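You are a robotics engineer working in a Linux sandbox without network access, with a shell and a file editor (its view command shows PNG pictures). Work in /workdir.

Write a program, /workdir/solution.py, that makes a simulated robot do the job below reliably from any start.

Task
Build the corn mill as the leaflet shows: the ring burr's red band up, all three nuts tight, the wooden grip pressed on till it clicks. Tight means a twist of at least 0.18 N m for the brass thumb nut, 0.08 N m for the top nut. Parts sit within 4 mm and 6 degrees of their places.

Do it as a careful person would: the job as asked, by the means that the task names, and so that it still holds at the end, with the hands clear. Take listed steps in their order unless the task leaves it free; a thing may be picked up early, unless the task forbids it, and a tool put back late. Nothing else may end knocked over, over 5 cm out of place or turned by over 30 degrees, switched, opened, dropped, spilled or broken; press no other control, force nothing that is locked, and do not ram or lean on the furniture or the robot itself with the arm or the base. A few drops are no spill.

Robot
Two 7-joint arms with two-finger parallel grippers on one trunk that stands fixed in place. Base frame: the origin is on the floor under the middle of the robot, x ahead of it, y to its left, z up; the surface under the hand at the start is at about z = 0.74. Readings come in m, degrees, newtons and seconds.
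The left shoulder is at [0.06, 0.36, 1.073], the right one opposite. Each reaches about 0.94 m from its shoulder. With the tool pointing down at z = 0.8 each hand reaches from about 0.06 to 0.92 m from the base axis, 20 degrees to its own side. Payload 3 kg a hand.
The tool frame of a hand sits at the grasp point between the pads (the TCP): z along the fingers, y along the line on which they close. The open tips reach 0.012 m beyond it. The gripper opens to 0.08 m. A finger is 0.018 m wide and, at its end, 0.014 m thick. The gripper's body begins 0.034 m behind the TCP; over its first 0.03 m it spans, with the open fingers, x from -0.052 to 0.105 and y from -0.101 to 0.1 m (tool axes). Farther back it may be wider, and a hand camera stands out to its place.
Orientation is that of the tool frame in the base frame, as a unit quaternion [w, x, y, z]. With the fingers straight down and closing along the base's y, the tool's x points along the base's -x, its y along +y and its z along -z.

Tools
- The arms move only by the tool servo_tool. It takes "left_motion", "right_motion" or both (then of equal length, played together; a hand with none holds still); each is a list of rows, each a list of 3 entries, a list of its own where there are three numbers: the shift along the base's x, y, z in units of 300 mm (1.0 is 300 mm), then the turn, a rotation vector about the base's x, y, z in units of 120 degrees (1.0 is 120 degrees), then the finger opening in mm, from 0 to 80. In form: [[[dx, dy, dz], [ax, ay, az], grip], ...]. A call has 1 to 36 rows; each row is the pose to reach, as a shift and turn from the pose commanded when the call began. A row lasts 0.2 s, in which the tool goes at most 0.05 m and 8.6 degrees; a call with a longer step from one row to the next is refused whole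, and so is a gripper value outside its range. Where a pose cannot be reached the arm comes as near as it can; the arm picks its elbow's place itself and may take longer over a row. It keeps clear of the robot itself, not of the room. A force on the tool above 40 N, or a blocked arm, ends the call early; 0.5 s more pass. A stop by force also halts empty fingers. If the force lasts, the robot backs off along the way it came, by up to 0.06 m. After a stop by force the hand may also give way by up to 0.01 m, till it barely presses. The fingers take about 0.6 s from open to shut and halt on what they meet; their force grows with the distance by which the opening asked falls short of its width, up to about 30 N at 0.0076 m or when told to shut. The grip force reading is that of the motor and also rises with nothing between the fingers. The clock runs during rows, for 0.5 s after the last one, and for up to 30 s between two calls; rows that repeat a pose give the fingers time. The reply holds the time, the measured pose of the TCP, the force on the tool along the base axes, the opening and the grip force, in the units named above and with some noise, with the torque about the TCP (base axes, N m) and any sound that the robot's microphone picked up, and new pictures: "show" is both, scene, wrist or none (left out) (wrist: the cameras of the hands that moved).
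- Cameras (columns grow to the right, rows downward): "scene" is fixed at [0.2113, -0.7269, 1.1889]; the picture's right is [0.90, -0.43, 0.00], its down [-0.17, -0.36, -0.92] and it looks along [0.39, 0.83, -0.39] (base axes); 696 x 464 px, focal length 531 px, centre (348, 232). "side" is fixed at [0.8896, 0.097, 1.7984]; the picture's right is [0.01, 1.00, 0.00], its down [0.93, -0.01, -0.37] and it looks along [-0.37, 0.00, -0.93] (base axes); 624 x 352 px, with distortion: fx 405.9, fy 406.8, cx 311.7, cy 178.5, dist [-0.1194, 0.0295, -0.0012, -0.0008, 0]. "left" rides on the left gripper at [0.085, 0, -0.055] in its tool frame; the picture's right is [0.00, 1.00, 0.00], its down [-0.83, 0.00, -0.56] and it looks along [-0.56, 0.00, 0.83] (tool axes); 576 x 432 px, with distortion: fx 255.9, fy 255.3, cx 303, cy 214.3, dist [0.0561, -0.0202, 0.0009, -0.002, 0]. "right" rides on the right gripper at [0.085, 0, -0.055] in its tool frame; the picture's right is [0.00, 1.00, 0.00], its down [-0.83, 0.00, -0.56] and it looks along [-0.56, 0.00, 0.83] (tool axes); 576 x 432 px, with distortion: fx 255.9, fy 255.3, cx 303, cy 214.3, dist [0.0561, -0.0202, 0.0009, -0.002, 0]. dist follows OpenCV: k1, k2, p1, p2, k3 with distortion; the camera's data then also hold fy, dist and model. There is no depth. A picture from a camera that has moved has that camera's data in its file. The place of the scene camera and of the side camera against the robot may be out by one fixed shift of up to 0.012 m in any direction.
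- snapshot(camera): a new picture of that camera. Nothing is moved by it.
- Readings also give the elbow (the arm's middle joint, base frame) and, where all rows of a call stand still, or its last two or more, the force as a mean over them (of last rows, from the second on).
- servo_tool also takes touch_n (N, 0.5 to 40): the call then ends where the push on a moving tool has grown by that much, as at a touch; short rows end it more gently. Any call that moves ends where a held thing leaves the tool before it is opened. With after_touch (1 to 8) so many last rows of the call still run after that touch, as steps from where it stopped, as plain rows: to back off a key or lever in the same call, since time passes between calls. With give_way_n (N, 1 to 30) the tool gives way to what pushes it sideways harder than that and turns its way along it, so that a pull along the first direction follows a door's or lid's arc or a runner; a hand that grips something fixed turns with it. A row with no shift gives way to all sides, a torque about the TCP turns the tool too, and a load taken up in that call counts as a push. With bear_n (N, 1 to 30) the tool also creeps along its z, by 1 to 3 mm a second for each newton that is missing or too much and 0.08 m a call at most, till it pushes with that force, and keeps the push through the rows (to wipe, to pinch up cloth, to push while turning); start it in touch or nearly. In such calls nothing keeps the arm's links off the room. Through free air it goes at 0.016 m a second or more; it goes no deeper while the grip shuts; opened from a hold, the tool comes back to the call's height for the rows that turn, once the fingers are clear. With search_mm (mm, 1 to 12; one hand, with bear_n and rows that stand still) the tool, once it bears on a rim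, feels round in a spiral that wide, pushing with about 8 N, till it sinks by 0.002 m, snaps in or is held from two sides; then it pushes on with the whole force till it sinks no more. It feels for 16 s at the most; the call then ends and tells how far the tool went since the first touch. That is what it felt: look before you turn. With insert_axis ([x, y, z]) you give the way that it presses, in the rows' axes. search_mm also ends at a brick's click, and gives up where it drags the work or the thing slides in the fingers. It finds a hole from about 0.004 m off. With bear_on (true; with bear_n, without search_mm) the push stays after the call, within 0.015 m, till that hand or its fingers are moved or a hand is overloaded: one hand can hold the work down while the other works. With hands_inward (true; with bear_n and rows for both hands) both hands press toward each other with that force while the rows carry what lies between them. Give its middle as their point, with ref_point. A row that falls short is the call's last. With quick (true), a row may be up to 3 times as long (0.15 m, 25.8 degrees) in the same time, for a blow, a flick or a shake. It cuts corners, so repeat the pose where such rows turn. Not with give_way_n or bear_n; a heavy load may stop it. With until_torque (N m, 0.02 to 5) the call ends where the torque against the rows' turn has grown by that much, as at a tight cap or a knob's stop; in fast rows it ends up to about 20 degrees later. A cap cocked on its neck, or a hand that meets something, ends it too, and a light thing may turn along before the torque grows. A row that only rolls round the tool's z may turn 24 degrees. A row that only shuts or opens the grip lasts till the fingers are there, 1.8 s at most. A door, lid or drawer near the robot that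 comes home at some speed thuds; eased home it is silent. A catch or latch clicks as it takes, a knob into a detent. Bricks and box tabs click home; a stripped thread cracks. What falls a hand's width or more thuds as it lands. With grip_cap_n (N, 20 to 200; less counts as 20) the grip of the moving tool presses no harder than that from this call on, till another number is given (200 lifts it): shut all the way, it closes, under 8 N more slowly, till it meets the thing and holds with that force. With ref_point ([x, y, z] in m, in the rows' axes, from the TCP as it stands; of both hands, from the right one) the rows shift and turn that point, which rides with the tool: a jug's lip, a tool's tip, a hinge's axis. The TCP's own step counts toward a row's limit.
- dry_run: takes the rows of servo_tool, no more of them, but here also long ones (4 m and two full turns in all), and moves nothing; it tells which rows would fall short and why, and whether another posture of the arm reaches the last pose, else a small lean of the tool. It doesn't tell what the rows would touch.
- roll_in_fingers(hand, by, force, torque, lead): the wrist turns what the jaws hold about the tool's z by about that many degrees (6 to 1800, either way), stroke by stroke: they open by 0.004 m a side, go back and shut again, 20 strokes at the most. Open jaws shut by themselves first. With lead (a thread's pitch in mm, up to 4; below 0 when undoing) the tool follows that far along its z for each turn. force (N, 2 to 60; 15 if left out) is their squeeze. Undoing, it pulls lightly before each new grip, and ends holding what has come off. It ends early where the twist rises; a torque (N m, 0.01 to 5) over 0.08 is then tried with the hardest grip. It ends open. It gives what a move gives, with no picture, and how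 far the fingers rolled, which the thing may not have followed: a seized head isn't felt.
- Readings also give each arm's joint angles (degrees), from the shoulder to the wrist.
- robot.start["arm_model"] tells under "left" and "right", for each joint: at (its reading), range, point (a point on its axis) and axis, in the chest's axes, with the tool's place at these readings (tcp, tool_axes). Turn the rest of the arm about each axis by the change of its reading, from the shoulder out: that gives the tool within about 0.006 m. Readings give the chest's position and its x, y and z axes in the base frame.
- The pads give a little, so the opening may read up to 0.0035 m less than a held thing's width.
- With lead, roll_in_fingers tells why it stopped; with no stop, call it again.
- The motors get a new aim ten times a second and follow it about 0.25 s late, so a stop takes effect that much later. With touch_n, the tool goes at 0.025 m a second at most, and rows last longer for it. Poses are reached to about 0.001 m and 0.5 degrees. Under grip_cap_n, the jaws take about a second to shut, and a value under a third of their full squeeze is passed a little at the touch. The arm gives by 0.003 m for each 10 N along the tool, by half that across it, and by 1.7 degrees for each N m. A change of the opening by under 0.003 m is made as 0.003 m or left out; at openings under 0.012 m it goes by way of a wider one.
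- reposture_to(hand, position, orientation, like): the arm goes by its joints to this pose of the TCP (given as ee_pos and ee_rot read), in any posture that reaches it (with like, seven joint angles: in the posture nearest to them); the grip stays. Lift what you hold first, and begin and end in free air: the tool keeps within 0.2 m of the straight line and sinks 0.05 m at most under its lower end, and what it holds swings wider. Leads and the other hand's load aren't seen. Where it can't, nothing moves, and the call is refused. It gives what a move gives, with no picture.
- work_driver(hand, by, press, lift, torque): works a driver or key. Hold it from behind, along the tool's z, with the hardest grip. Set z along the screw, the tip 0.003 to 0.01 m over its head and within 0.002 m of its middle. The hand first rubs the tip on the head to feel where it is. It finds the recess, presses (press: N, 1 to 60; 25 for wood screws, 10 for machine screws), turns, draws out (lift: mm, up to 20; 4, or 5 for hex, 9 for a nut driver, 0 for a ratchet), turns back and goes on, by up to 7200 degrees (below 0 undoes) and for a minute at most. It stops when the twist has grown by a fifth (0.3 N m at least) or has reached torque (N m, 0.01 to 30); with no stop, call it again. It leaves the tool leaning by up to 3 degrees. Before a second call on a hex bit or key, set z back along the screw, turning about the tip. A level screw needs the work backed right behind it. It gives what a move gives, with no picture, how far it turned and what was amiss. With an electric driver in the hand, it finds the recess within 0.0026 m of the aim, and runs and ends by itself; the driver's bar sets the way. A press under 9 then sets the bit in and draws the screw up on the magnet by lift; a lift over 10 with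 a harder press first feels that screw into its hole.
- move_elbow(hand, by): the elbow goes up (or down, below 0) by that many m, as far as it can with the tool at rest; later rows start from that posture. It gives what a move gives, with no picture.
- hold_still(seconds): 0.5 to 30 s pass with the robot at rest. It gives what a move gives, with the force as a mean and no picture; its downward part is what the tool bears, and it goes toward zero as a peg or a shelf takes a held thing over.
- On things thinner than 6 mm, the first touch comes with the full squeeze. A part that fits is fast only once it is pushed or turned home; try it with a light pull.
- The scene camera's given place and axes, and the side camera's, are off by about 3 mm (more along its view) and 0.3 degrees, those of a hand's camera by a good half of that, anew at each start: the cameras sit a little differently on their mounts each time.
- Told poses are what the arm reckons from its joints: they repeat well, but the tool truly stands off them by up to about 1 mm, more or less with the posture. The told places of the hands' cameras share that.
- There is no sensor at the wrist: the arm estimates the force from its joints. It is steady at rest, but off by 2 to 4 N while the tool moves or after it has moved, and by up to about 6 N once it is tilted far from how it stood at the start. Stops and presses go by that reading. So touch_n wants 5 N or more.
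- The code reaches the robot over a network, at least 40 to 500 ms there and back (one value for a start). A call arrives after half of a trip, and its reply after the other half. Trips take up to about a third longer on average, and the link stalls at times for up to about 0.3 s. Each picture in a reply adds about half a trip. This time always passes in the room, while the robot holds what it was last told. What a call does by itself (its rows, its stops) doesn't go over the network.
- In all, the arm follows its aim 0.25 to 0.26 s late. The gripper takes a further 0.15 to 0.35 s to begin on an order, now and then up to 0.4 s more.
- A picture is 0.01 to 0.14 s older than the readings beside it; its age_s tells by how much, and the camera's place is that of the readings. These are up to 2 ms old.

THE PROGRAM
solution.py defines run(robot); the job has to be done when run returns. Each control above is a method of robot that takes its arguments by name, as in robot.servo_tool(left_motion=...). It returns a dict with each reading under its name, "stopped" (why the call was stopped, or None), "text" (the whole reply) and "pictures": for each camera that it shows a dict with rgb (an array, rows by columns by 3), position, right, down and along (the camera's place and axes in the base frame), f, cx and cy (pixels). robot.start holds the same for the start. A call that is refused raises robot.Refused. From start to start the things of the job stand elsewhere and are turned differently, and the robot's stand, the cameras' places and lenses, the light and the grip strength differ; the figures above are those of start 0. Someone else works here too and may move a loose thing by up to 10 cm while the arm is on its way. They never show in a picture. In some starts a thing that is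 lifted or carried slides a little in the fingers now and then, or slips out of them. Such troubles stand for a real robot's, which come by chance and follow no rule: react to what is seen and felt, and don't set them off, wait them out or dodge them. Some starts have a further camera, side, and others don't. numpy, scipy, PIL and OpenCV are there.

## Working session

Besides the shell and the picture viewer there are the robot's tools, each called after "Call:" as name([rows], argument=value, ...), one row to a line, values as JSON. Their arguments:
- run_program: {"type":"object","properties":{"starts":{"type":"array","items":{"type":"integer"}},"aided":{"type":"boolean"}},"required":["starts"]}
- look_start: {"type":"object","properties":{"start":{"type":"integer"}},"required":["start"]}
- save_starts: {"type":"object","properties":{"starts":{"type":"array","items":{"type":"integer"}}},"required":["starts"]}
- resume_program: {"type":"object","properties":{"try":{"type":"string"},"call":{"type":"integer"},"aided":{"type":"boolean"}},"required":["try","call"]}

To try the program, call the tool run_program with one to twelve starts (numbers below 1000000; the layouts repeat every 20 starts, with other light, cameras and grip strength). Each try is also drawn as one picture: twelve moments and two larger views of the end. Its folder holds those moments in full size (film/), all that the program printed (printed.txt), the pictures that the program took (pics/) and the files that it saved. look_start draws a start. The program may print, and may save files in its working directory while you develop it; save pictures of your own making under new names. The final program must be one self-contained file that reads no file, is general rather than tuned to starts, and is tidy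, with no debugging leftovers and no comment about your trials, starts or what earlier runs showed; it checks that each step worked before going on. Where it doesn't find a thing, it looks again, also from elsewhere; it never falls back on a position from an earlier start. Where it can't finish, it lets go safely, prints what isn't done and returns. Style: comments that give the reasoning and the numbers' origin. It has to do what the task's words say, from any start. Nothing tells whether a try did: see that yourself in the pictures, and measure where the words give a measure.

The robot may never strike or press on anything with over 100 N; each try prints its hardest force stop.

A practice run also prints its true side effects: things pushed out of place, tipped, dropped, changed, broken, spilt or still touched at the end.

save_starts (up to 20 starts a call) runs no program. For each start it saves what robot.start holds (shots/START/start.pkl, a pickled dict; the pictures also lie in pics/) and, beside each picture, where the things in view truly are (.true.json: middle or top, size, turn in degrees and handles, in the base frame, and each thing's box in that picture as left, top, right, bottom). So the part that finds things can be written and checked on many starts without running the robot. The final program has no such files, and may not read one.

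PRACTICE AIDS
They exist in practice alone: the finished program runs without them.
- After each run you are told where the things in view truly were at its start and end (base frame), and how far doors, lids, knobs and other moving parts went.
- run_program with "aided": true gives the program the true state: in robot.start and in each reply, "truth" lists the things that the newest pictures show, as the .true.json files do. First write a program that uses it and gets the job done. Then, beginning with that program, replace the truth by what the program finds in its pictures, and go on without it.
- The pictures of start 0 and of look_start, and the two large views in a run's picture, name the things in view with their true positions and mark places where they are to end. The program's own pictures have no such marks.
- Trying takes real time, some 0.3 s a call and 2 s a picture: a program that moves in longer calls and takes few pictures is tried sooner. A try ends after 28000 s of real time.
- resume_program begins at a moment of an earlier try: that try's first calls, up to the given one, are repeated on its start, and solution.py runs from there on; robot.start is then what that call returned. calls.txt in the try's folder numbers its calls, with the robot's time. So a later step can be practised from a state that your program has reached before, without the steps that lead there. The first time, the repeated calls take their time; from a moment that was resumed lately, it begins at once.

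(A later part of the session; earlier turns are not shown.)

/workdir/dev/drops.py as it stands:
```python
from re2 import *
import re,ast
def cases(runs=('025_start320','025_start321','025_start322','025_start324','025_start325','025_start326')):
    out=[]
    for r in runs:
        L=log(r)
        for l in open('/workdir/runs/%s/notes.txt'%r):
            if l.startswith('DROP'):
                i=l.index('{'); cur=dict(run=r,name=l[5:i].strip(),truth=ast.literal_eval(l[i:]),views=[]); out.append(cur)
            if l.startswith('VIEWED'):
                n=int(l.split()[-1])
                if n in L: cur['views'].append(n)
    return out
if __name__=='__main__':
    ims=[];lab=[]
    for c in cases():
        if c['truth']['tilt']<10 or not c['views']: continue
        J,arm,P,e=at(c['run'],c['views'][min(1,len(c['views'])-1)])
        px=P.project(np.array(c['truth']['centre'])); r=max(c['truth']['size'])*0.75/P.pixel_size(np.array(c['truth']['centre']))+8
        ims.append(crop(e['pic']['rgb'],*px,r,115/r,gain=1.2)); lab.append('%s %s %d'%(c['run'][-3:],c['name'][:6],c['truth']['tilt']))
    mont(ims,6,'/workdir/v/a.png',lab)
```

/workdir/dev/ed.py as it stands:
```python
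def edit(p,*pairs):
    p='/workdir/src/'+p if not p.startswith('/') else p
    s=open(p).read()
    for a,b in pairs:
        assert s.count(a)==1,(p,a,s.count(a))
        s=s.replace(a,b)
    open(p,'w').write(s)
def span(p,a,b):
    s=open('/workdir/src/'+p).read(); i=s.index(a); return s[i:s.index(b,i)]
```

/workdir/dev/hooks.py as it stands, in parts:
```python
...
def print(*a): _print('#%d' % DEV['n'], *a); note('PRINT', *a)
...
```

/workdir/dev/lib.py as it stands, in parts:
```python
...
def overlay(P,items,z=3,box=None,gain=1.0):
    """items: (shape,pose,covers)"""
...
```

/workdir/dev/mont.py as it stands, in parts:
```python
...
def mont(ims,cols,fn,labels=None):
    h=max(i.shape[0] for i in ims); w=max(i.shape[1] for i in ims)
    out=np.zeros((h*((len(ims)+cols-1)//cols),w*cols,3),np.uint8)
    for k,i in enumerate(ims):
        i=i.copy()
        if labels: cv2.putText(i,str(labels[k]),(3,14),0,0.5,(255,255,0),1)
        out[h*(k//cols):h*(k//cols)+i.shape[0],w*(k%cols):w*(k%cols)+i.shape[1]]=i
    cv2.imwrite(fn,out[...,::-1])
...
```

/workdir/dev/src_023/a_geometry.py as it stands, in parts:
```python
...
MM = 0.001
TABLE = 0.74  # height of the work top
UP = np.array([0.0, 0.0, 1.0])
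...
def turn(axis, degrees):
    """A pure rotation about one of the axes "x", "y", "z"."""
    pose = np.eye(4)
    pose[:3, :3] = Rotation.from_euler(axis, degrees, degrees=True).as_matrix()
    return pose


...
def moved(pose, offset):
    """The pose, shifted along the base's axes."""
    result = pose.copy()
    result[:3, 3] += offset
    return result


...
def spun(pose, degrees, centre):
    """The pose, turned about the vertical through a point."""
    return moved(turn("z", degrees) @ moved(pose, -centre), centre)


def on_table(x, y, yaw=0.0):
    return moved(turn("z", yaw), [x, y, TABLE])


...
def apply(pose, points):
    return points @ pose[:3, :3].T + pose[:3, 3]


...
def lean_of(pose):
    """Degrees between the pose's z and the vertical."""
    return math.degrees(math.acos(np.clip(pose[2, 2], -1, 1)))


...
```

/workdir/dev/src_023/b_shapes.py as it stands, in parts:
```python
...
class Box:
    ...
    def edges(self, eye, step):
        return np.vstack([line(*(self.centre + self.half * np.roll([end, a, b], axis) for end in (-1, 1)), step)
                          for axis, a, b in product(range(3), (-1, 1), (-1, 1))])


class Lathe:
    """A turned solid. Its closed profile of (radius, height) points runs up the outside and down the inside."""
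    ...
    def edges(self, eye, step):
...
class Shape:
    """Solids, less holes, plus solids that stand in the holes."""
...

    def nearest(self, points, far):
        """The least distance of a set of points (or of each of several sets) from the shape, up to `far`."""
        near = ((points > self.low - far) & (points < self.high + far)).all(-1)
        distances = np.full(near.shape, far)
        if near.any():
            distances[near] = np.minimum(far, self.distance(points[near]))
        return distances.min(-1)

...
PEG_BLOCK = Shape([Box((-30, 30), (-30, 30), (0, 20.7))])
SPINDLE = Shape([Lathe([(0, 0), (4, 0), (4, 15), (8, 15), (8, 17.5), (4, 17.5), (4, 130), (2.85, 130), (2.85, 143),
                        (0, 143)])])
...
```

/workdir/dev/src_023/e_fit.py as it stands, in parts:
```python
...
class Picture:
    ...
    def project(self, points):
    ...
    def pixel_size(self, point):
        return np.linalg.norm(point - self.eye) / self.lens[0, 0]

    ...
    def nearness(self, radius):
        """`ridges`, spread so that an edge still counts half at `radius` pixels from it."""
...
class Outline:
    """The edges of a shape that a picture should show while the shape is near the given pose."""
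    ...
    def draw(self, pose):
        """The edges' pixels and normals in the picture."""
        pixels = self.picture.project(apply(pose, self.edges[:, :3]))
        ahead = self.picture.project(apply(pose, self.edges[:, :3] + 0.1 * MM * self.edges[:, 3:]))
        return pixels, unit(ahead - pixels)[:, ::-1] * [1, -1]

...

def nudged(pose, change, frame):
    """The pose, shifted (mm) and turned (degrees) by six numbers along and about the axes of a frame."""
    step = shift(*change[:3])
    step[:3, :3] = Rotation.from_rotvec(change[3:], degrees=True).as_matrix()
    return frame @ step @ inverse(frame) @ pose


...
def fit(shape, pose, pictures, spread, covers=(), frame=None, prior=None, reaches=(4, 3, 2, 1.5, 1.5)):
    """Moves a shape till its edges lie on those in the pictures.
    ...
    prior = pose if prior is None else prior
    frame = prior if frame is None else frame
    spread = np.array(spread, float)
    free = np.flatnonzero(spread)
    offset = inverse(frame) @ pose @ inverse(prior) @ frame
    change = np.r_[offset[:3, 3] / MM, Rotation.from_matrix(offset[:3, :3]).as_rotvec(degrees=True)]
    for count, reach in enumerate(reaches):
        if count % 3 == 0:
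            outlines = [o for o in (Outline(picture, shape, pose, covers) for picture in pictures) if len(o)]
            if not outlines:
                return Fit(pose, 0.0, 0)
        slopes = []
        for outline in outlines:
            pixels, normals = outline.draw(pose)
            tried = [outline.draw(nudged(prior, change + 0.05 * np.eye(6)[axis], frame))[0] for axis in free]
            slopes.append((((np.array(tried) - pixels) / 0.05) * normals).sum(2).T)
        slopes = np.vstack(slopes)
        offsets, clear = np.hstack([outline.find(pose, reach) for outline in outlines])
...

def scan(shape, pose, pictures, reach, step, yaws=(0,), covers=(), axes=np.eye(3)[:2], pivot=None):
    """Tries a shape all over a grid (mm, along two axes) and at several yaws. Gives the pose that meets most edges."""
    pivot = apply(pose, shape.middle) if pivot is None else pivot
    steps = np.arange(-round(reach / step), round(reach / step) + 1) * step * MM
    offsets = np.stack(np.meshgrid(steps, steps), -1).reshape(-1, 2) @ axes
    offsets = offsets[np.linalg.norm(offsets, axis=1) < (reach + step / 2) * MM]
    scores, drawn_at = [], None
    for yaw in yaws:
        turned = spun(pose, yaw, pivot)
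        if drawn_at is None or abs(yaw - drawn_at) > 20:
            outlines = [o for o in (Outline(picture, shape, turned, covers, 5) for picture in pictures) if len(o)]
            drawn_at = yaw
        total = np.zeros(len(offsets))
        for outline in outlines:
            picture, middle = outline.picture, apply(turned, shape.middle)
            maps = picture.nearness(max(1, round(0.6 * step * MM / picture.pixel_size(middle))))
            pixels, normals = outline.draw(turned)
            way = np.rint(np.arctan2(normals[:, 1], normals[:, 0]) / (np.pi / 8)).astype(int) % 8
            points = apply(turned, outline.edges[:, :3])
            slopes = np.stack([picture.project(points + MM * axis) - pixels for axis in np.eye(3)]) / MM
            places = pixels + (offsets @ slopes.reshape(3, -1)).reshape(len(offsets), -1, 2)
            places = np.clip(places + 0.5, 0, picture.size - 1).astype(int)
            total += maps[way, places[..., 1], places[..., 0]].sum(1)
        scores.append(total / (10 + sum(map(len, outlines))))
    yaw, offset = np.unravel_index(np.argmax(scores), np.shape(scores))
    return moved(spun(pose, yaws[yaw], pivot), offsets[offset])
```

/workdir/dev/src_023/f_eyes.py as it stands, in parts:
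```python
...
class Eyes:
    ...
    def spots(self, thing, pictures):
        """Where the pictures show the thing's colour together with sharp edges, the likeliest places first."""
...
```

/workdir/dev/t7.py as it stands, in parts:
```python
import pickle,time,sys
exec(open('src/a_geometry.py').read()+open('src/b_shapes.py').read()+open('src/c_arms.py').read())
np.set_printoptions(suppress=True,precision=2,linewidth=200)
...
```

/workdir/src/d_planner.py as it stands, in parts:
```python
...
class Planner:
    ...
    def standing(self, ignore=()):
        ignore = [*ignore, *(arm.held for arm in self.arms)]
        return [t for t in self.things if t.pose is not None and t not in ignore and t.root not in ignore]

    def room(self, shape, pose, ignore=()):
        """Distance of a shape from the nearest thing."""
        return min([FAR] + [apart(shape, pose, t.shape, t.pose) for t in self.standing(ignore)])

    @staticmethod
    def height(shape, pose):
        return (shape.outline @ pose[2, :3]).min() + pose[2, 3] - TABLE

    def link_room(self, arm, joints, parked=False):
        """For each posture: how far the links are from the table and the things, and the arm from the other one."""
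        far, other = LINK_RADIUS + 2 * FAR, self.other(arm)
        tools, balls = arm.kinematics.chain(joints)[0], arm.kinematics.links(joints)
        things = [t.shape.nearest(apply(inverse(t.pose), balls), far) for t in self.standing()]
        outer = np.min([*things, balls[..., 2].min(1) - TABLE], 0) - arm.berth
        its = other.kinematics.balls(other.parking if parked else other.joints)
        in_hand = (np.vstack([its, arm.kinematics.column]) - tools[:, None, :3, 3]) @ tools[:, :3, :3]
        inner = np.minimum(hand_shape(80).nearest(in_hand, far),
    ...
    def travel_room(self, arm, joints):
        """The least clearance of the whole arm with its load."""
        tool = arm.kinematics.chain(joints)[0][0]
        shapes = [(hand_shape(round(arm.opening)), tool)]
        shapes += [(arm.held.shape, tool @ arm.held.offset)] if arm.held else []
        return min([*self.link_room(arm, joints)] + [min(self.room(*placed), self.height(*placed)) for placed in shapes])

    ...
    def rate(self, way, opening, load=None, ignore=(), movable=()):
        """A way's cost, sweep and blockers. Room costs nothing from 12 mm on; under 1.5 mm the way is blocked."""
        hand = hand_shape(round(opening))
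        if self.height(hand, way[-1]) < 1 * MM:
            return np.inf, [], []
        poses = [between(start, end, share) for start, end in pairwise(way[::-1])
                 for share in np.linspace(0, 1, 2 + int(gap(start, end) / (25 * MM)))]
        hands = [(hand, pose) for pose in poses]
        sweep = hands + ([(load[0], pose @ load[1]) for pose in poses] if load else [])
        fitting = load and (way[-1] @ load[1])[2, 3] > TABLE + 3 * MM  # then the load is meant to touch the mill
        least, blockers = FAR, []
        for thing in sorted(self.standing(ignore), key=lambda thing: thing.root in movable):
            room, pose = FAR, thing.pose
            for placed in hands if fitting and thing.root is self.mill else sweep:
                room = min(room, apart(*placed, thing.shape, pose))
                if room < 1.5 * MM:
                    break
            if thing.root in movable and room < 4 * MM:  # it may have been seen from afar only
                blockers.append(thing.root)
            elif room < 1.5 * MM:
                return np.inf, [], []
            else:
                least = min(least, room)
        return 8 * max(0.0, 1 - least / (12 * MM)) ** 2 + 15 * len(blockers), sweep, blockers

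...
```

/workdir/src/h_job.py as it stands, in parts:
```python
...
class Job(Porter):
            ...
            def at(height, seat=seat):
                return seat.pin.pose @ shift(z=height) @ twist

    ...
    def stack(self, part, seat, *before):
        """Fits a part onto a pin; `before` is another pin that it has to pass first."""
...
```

View /workdir/v/a.png

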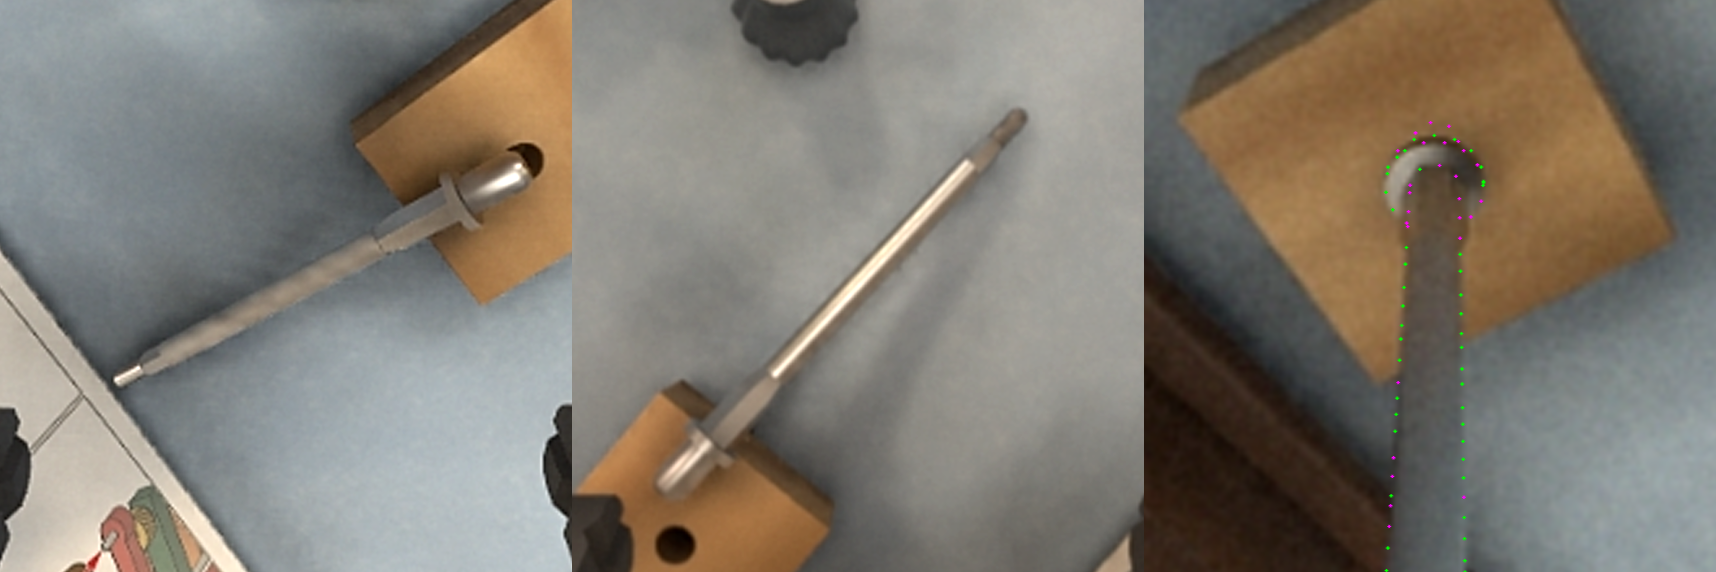

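```bash
cd /workdir/dev; cat > t_e.py <<'E'
from ed import *
edit('b_shapes.py',(span('b_shapes.py','SPINDLE = ','CONE = '),
'''SPINDLE = Shape([Lathe([(0, 0), (3.8, 0), (5, 2), (5, 15), (8, 15), (8, 17.5), (4.7, 17.5), (4.7, 41), (4, 41),
                        (4, 130), (2.85, 130), (2.85, 143), (0, 143)])])
'''),
('''    def nearest(self, points, far):''','''    def height(self, pose):
        """How far its lowest point is over the table."""
        return (self.outline @ pose[2, :3]).min() + pose[2, 3] - TABLE

    def laid(self, attitude, place):
        """Its pose on the table, turned like `attitude` and with its middle over a place."""
        pose = moved(attitude, np.r_[place[:2], TABLE] - apply(attitude, self.middle))
        return moved(pose, -UP * self.height(pose))

    def nearest(self, points, far):'''))
edit('d_planner.py',('''    @staticmethod
    def height(shape, pose):
        return (shape.outline @ pose[2, :3]).min() + pose[2, 3] - TABLE

''',''),
("        return min([*self.link_room(arm, joints)] + [min(self.room(*placed), self.height(*placed)) for placed in shapes])",
 "        return min(*self.link_room(arm, joints), *(min(self.room(shape, at), shape.height(at)) for shape, at in shapes))"),
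("if self.height(hand, way[-1]) < 1 * MM:","if hand.height(way[-1]) < 1 * MM:"))
s=open('/workdir/src/e_fit.py').read(); i=s.index('def scan(')
s=s[:i]+'''def outlines_of(shape, pose, pictures, covers, spacing=3.0):
    return [outline for outline in (Outline(picture, shape, pose, covers, spacing) for picture in pictures) if outline]


def meets(outlines, pose, middle, changes, blur):
    """Rates many small shifts (mm) and turns (degrees) of a pose by the share of edges that come within `blur` mm
    of an edge in the pictures."""
    total = np.zeros(len(changes))
    for outline in outlines:
        picture, points = outline.picture, apply(pose, outline.edges[:, :3])
        maps = picture.nearness(max(1, round(blur * MM / picture.pixel_size(middle))))
        pixels, normals = outline.draw(pose)
        way = np.rint(np.arctan2(normals[:, 1], normals[:, 0]) / (np.pi / 8)).astype(int) % 8
        steps = [MM * axis for axis in np.eye(3)] + [np.radians(np.cross(axis, points - middle)) for axis in np.eye(3)]
        slopes = np.stack([picture.project(points + step) - pixels for step in steps[:changes.shape[1]]])
        places = pixels + (changes @ slopes.reshape(len(slopes), -1)).reshape(len(changes), -1, 2)
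        places = np.clip(places + 0.5, 0, picture.size - 1).astype(int)
        total += maps[way, places[..., 1], places[..., 0]].sum(1)
    return total / (10 + sum(map(len, outlines)))


def scan(shape, pose, pictures, reach, step, yaws=(0,), covers=(), axes=np.eye(3)[:2], pivot=None):
    """Tries a shape all over a grid (mm, along two axes) and at several yaws. Gives the pose that meets most edges."""
    pivot = apply(pose, shape.middle) if pivot is None else pivot
    steps = np.arange(-round(reach / step), round(reach / step) + 1) * step
    offsets = np.stack(np.meshgrid(steps, steps), -1).reshape(-1, 2) @ axes
    offsets = offsets[np.linalg.norm(offsets, axis=1) < reach + step / 2]
    scores, drawn_at = [], None
    for yaw in yaws:
        turned = spun(pose, yaw, pivot)
        if drawn_at is None or abs(yaw - drawn_at) > 20:
            outlines, drawn_at = outlines_of(shape, turned, pictures, covers, 5), yaw
        scores.append(meets(outlines, turned, apply(turned, shape.middle), offsets, 0.6 * step))
    yaw, offset = np.unravel_index(np.argmax(scores), np.shape(scores))
    return moved(spun(pose, yaws[yaw], pivot), offsets[offset] * MM)


def shake(shape, pose, pictures, step, covers=()):
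    """Tries a shape in a shrinking cloud of poses, shifted and turned every way, then fits the best one."""
    cloud = np.random.default_rng(0).normal(size=(2500, 6)) * np.repeat([1, np.degrees(1.5 * MM / shape.radius)], 3)
    for size in (2 * step, step, step / 2):
        frame = moved(np.eye(4), apply(pose, shape.middle))
        scores = meets(outlines_of(shape, pose, pictures, covers, 5), pose, frame[:3, 3], size * cloud, size / 3)
        pose = nudged(pose, size * cloud[scores.argmax()], frame)
    return fit(shape, pose, pictures, (4, 4, 4, 8, 8, 8), covers, moved(np.eye(4), apply(pose, shape.middle)))
'''
open('/workdir/src/e_fit.py','w').write(s)
edit('e_fit.py',("            outlines = [o for o in (Outline(picture, shape, pose, covers) for picture in pictures) if len(o)]\n","            outlines = outlines_of(shape, pose, pictures, covers)\n"))
f=span('e_fit.py','def outlines_of(','def meets(')
edit('e_fit.py',(f,''),('def nudged(',f+'def nudged('))
E
python t_e.py
cat > t_a.py <<'E'
from drops import *
import sys
TUMBLES={'spindle':('y',(80,100)),'crank':('x',(0,90,127,180,233,270)),'bridge':('x',(0,90)),'drawer':('y',(0,90,180,270))}
def examine(E,thing,place,pictures):
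    shape=thing.shape; axis,angles=TUMBLES.get(thing.name,('y',range(0,181,20)))
    radius=shape.radius/MM; step=min(radius/7,np.sort(shape.high-shape.low)[1]/MM/4,6)
    covers=E.covers(thing,on_table(*place[:2])); fits=[]
    for a in angles:
        yaws=np.arange(0,360,np.degrees(2*step/radius)) if a%180 or thing.symmetry==360 or thing.name=='bridge' else (0,)
        pose=scan(shape,shape.laid(turn(axis,a),place),pictures[:1],0.7*radius,step,yaws,covers)
        f=shake(shape,pose,pictures,step,covers); fits.append(f)
    return fits
if __name__=='__main__':
  ims=[];lab=[]
  for c in cases():
    if len(c['views'])<3 or (c['truth']['tilt']<10)!=(sys.argv[1]=='up') or (len(sys.argv)>2 and c['name'] not in sys.argv[2:]): continue
    J,arm,P0,e=at(c['run'],c['views'][0]); pics=[at(c['run'],n)[2] for n in c['views'][1:]]
    cen=np.array(c['truth']['centre'])
    thing=min((t for t in J.things if t.name==c['name']),key=lambda t:np.linalg.norm(t.pose[:3,3]-cen))
    if thing.tint is None: thing.tint=(0.03,-0.04)
    t0=time.process_time()
    sp=J.eyes.spots(thing,[P0]); d=[round(np.linalg.norm((s-cen)[:2])/MM) for s in sp]
    place=sp[int(np.argmin(d))] if d and min(d)<0.7*thing.shape.radius/MM else cen+[.005,.005,0]
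    fits=sorted(examine(J.eyes,thing,place,pics+[P0]),key=lambda f:-f.support); f=fits[0]
    mid=apply(f.pose,thing.shape.middle)
    print(c['run'][-3:],c['name'],'tilt',c['truth']['tilt'],'spots',d[:5],'err',((mid-cen)/MM).round(1),'h %.1f'%(thing.shape.height(f.pose)/MM),' '.join('%.0f:%.2f'%(lean_of(g.pose),g.support) for g in fits[:6]),'%.0fs'%(time.process_time()-t0),flush=True)
    ims.append(overlay(pics[0],[(thing.shape,f.pose,[])],z=230)); lab.append('%s %d'%(c['run'][-3:],c['truth']['tilt']))
  mont(ims,6,'/workdir/v/a.png',lab)
E
cp t_a.py exam.py; python exam.py down
```

```text
320 spindle tilt 83 spots [27, 158, 202, 389, 267] err [-0.5 -0.8  1.3] h 0.3 82:0.52 89:0.48 4s
320 hopper tilt 180 spots [6, 247, 384, 179] err [ 0.4 -0.2  0.8] h 0.2 180:0.75 180:0.75 180:0.74 23:0.33 24:0.32 41:0.32 17s
321 grip tilt 88 spots [2, 94, 95, 245, 135] err [-0.3  0.5 -0.1] h 0.4 85:0.55 88:0.55 90:0.49 136:0.43 142:0.42 141:0.42 5s
322 spindle tilt 102 spots [14, 189, 142, 139, 270] err [ 0.1  1.3 -0.8] h -1.8 103:0.49 103:0.49 3s
322 hopper tilt 39 spots [25, 378, 168, 252, 336] err [0.3 0.1 0.2] h -0.6 39:0.76 39:0.76 39:0.76 30:0.35 55:0.25 124:0.25 20s
322 grip tilt 88 spots [5, 265, 149, 122, 211] err [-0.1  0.4 -1. ] h -0.7 88:0.66 88:0.65 89:0.65 89:0.64 105:0.53 139:0.44 6s
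324 spindle tilt 102 spots [16, 251, 159, 173, 321] err [ 0.2 -1.5 -0.3] h -3.7 104:0.44 101:0.35 3s
324 hopper tilt 64 spots [7, 324, 214, 216, 287] err [-0.3 -1.5 -0.2] h -0.9 65:0.63 65:0.63 131:0.24 9:0.21 11:0.21 11:0.20 17s
324 grip tilt 88 spots [7, 110, 372, 216, 310] err [ 0.1 -0.6 -0.5] h -0.4 89:0.62 90:0.61 91:0.59 93:0.48 27:0.40 15:0.40 5s
325 spindle tilt 86 spots [15, 147, 286, 315, 210] err [ 39.2   0.2 -27.9] h -2.7 90:0.49 91:0.47 3s
325 hopper tilt 161 spots [22, 203, 276, 256, 351] err [0.8 0.2 0.2] h -0.0 161:0.65 161:0.65 161:0.65 12:0.33 16:0.30 13:0.28 16s
325 drawer tilt 90 spots [22, 216, 292, 240, 469] err [-0.3  0.9 -0.1] h -0.2 90:0.60 90:0.47 169:0.27 14:0.22 8s
326 ring burr tilt 90 spots [15, 91, 528, 165, 362] err [ 0.5 -0.3 -2. ] h -2.2 90:0.71 90:0.70 92:0.67 93:0.67 20:0.23 20:0.21 7s
326 grip tilt 88 spots [2, 122, 76, 251, 92] err [ 0.4 -0.4  0. ] h 0.3 87:0.62 131:0.41 155:0.39 114:0.35 48:0.34 116:0.33 5s
326 crank tilt 127 spots [10, 336, 117, 192, 579] err [-0.2 -1.1 -2.9] h -3.2 132:0.58 56:0.58 174:0.52 171:0.50 85:0.46 7:0.45 6s
```

View /workdir/v/a.png

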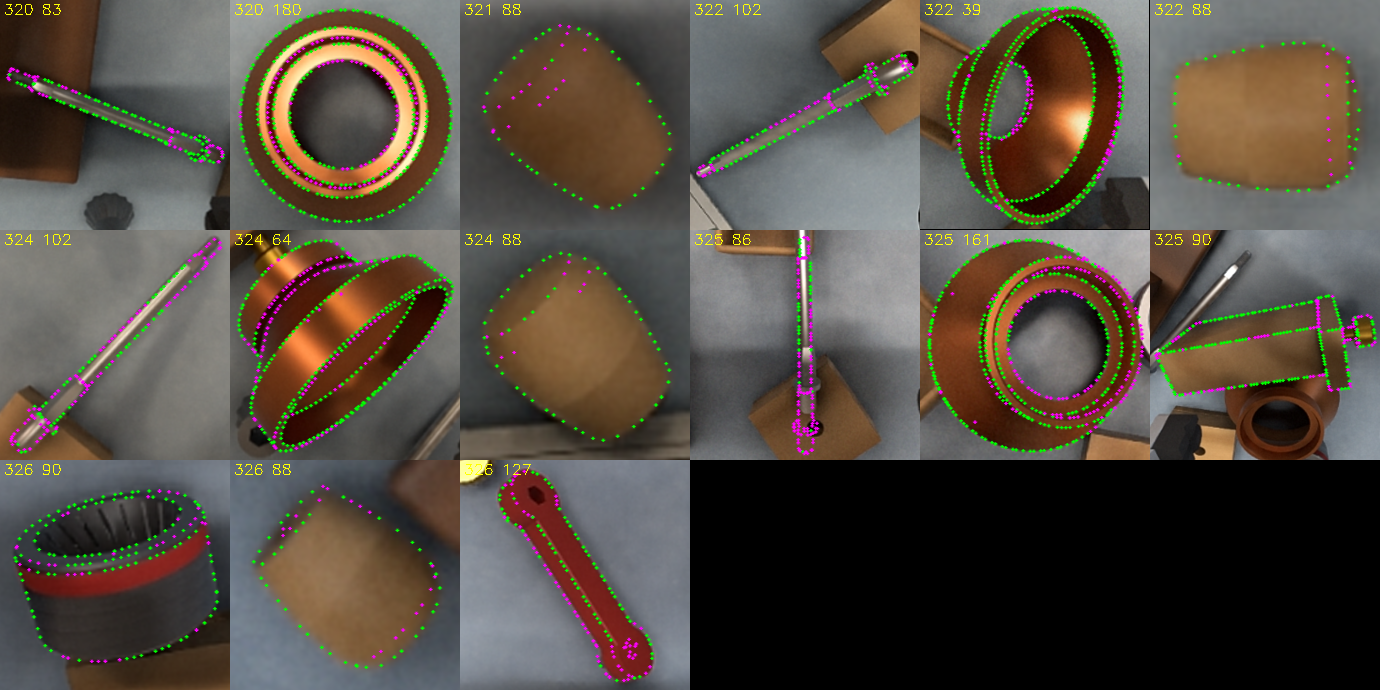

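```bash
cd /workdir/dev; python exam.py up 2>&1 | cut -c1-170 | sed 's/tilt 0 //'
```

```text
320 cone burr spots [106, 6, 279, 349, 291] err [ 0.2 -0.6  0.5] h -0.1 0:0.65 0:0.64 0:0.63 157:0.44 156:0.42 154:0.38 4s
320 ring burr spots [7, 147, 184, 110, 100] err [-0.2  0.1 -0.7] h -1.3 1:0.66 180:0.64 180:0.64 6:0.63 179:0.63 7:0.63 5s
320 thumb nut spots [0, 500, 157, 289, 308] err [ 0.9 -1.  -0.4] h -1.6 6:0.83 6:0.83 5:0.83 173:0.46 48:0.45 51:0.45 2s
320 thumb nut spots [2, 358, 140, 96, 99] err [ 0.1 -0.1  0.3] h -0.7 4:0.88 4:0.88 5:0.88 5:0.87 53:0.55 173:0.49 3s
320 spacer spots [2, 260, 92, 173, 360] err [ 0.1  0.  -0.5] h -0.5 180:0.77 179:0.77 0:0.70 1:0.70 156:0.58 147:0.52 2s
320 top nut spots [2, 141, 127, 126, 397] err [ 0.3 -0.1 -0.2] h -0.1 1:0.66 1:0.66 167:0.65 165:0.64 167:0.64 14:0.58 3s
320 grip spots [2, 390, 137, 136, 173] err [-0.1  0.7  0.8] h 0.0 2:0.62 2:0.62 2:0.61 2:0.60 165:0.49 168:0.48 4s
320 crank spots [4, 179, 330, 130, 265] err [ -0.5  -0.9 -11.4] h -11.3 177:0.69 177:0.68 2:0.67 113:0.38 88:0.33 94:0.20 5s
320 bridge spots [17, 270, 231, 308, 398] err [ 0.6  0.2 -0.1] h -0.3 1:0.77 77:0.44 3s
320 drawer spots [5, 152, 212, 298, 360] err [-1.8 -0.3 -3.9] h -3.0 176:0.57 0:0.56 82:0.30 89:0.11 6s
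321 cone burr spots [4, 324, 341, 185, 63] err [-0.5  0.4 -0.3] h -0.9 0:0.73 0:0.71 0:0.65 165:0.60 160:0.59 159:0.58 4s
321 ring burr spots [13, 98, 220, 211, 192] err [-0.2 -0.2 -0.9] h -1.2 1:0.58 1:0.58 179:0.57 180:0.57 180:0.56 4:0.56 5s
321 thumb nut spots [3, 315, 121, 313, 114] err [ 0.4 -0.3 -0.6] h -1.8 6:0.77 7:0.77 6:0.77 53:0.51 51:0.49 170:0.47 3s
321 thumb nut spots [5, 372, 368, 189, 492] err [-0.5  0.5  0.5] h -0.6 5:0.87 4:0.86 5:0.86 6:0.85 50:0.50 50:0.47 3s
321 top nut spots [10, 162, 72, 115, 95] err [ 0.6  0.6 -5.4] h -4.7 171:0.73 172:0.72 171:0.71 3:0.70 5:0.69 5:0.68 3s
321 crank spots [17, 229, 454, 173, 245] err [  0.6  -0.5 -12.7] h -11.8 178:0.70 176:0.68 11:0.61 165:0.58 80:0.25 81:0.21 5s
321 bridge spots [26, 270, 360, 370, 419] err [-0.4  0.5  0.2] h 0.0 1:0.62 84:0.36 2s
321 drawer spots [5, 198, 170, 247, 478] err [-0.8 -0.3 -0.9] h -1.9 1:0.58 173:0.55 96:0.36 118:0.30 5s
322 cone burr spots [4, 118, 115, 73, 66] err [0.  0.2 0.8] h 0.1 1:0.70 1:0.70 0:0.66 180:0.54 177:0.53 149:0.41 4s
322 ring burr spots [11, 153, 246, 166, 201] err [ 0.1  0.1 -0.3] h -0.8 179:0.67 179:0.66 2:0.65 2:0.65 180:0.62 5:0.61 6s
322 thumb nut spots [3, 233, 206, 289, 241] err [0.1 0.5 0.6] h 0.1 1:0.86 1:0.86 3:0.85 1:0.85 50:0.49 173:0.47 3s
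322 thumb nut spots [3, 194, 122, 132, 74] err [0.4 0.9 0.4] h -0.9 6:0.82 7:0.81 7:0.80 9:0.79 18:0.68 172:0.48 3s
322 spacer spots [3, 284, 294, 327, 260] err [ 0.8 -0.2 -0.5] h -0.7 179:0.76 173:0.72 170:0.72 1:0.70 1:0.70 1:0.69 3s
322 top nut spots [4, 82, 149, 137, 116] err [ 1.  -0.3 -0.2] h 0.1 0:0.69 1:0.69 3:0.67 3:0.66 173:0.63 172:0.62 4s
322 drawer spots [7, 436, 397, 216, 496] err [-0.2  0.6 -0.2] h -0.7 1:0.68 179:0.61 107:0.32 101:0.24 6s
324 cone burr spots [2, 99, 192, 67, 359] err [-0.8 -0.9  0.6] h -0.1 1:0.66 1:0.65 1:0.65 167:0.60 164:0.57 168:0.55 5s
324 ring burr spots [11, 67, 180, 128, 127] err [ 0.1 -1.4  0.1] h -0.1 0:0.66 180:0.66 180:0.65 179:0.64 4:0.62 4:0.62 6s
324 thumb nut spots [3, 389, 202, 190, 334] err [0.7 0.2 0.4] h -0.4 3:0.89 3:0.87 3:0.87 3:0.86 49:0.48 170:0.47 4s
324 thumb nut spots [2, 481, 246, 251, 300] err [-0.3  0.4  0.8] h -0.3 5:0.76 4:0.74 6:0.73 7:0.73 16:0.60 167:0.47 4s
324 spacer spots [2, 279, 112, 137, 60] err [0.8 0.1 0.4] h -0.2 176:0.86 178:0.86 176:0.85 173:0.82 2:0.76 3:0.76 3s
324 top nut spots [7, 168, 186, 165, 211] err [-1.5 -0.4  0.2] h 0.4 1:0.74 2:0.74 2:0.73 1:0.73 5:0.70 176:0.67 3s
324 crank spots [5, 204, 217, 155, 413] err [-1.7 -1.5 -0.3] h -0.5 3:0.75 176:0.60 155:0.55 153:0.49 134:0.48 126:0.39 5s
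324 bridge spots [12, 444, 202, 344, 600] err [-0.  -0.   0.5] h -0.1 1:0.82 96:0.48 3s
325 cone burr spots [4, 133, 147, 93, 177] err [-0.1 -0.1  1.4] h 0.7 1:0.39 1:0.37 174:0.34 1:0.32 152:0.23 149:0.23 5s
325 ring burr spots [4, 232, 279, 126, 114] err [ 0.4 -0.4 -1.2] h -1.6 1:0.75 1:0.75 1:0.75 176:0.63 179:0.61 179:0.61 6s
325 thumb nut spots [1, 83, 98, 192, 86] err [ 0.3 -0.9  0.1] h -0.9 4:0.81 3:0.80 4:0.79 5:0.78 6:0.78 172:0.50 3s
325 thumb nut spots [5, 210, 568, 616, 234] err [0.4 1.1 2.2] h 0.6 9:0.76 9:0.75 8:0.73 28:0.56 57:0.49 176:0.42 4s
325 spacer spots [217, 197, 236, 4, 215] err [ 0.2 -0.7  0. ] h -0.1 179:0.72 1:0.70 168:0.65 9:0.61 159:0.59 155:0.58 3s
325 top nut spots [2, 398, 65, 110, 71] err [0.5 0.4 2.4] h 2.0 3:0.70 3:0.70 3:0.70 173:0.68 173:0.67 4:0.67 3s
325 crank spots [3, 509, 289, 534, 192] err [-0.2 -0.4  0.8] h 0.8 0:0.73 177:0.60 166:0.55 105:0.27 81:0.26 91:0.23 6s
326 cone burr spots [164, 99, 7, 264, 331] err [0.6 0.2 0.1] h -0.7 1:0.48 1:0.47 1:0.45 1:0.45 168:0.37 166:0.34 5s
326 hopper spots [8, 303, 248, 258, 397] err [ 0.2 -0.5  0.2] h -0.3 0:0.72 0:0.71 0:0.71 26:0.34 179:0.34 179:0.33 15s
326 thumb nut spots [4, 298, 214, 331, 214] err [-0.  -1.2 -0.2] h -1.8 9:0.74 10:0.73 10:0.72 4:0.70 163:0.46 164:0.45 5s
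326 spacer spots [3, 276, 289, 287, 328] err [ 0.6 -0.4  0.2] h -0.1 178:0.80 178:0.80 178:0.80 176:0.78 1:0.70 2:0.69 4s
326 top nut spots [4, 119, 121, 66, 78] err [ 0.  -1.1  0.1] h 0.2 1:0.69 1:0.68 4:0.66 169:0.60 8:0.58 11:0.58 4s
326 drawer spots [3, 501, 259, 199, 381] err [ 0.7 -0.9 -0.7] h -1.8 1:0.64 173:0.61 106:0.31 96:0.28 6s
```

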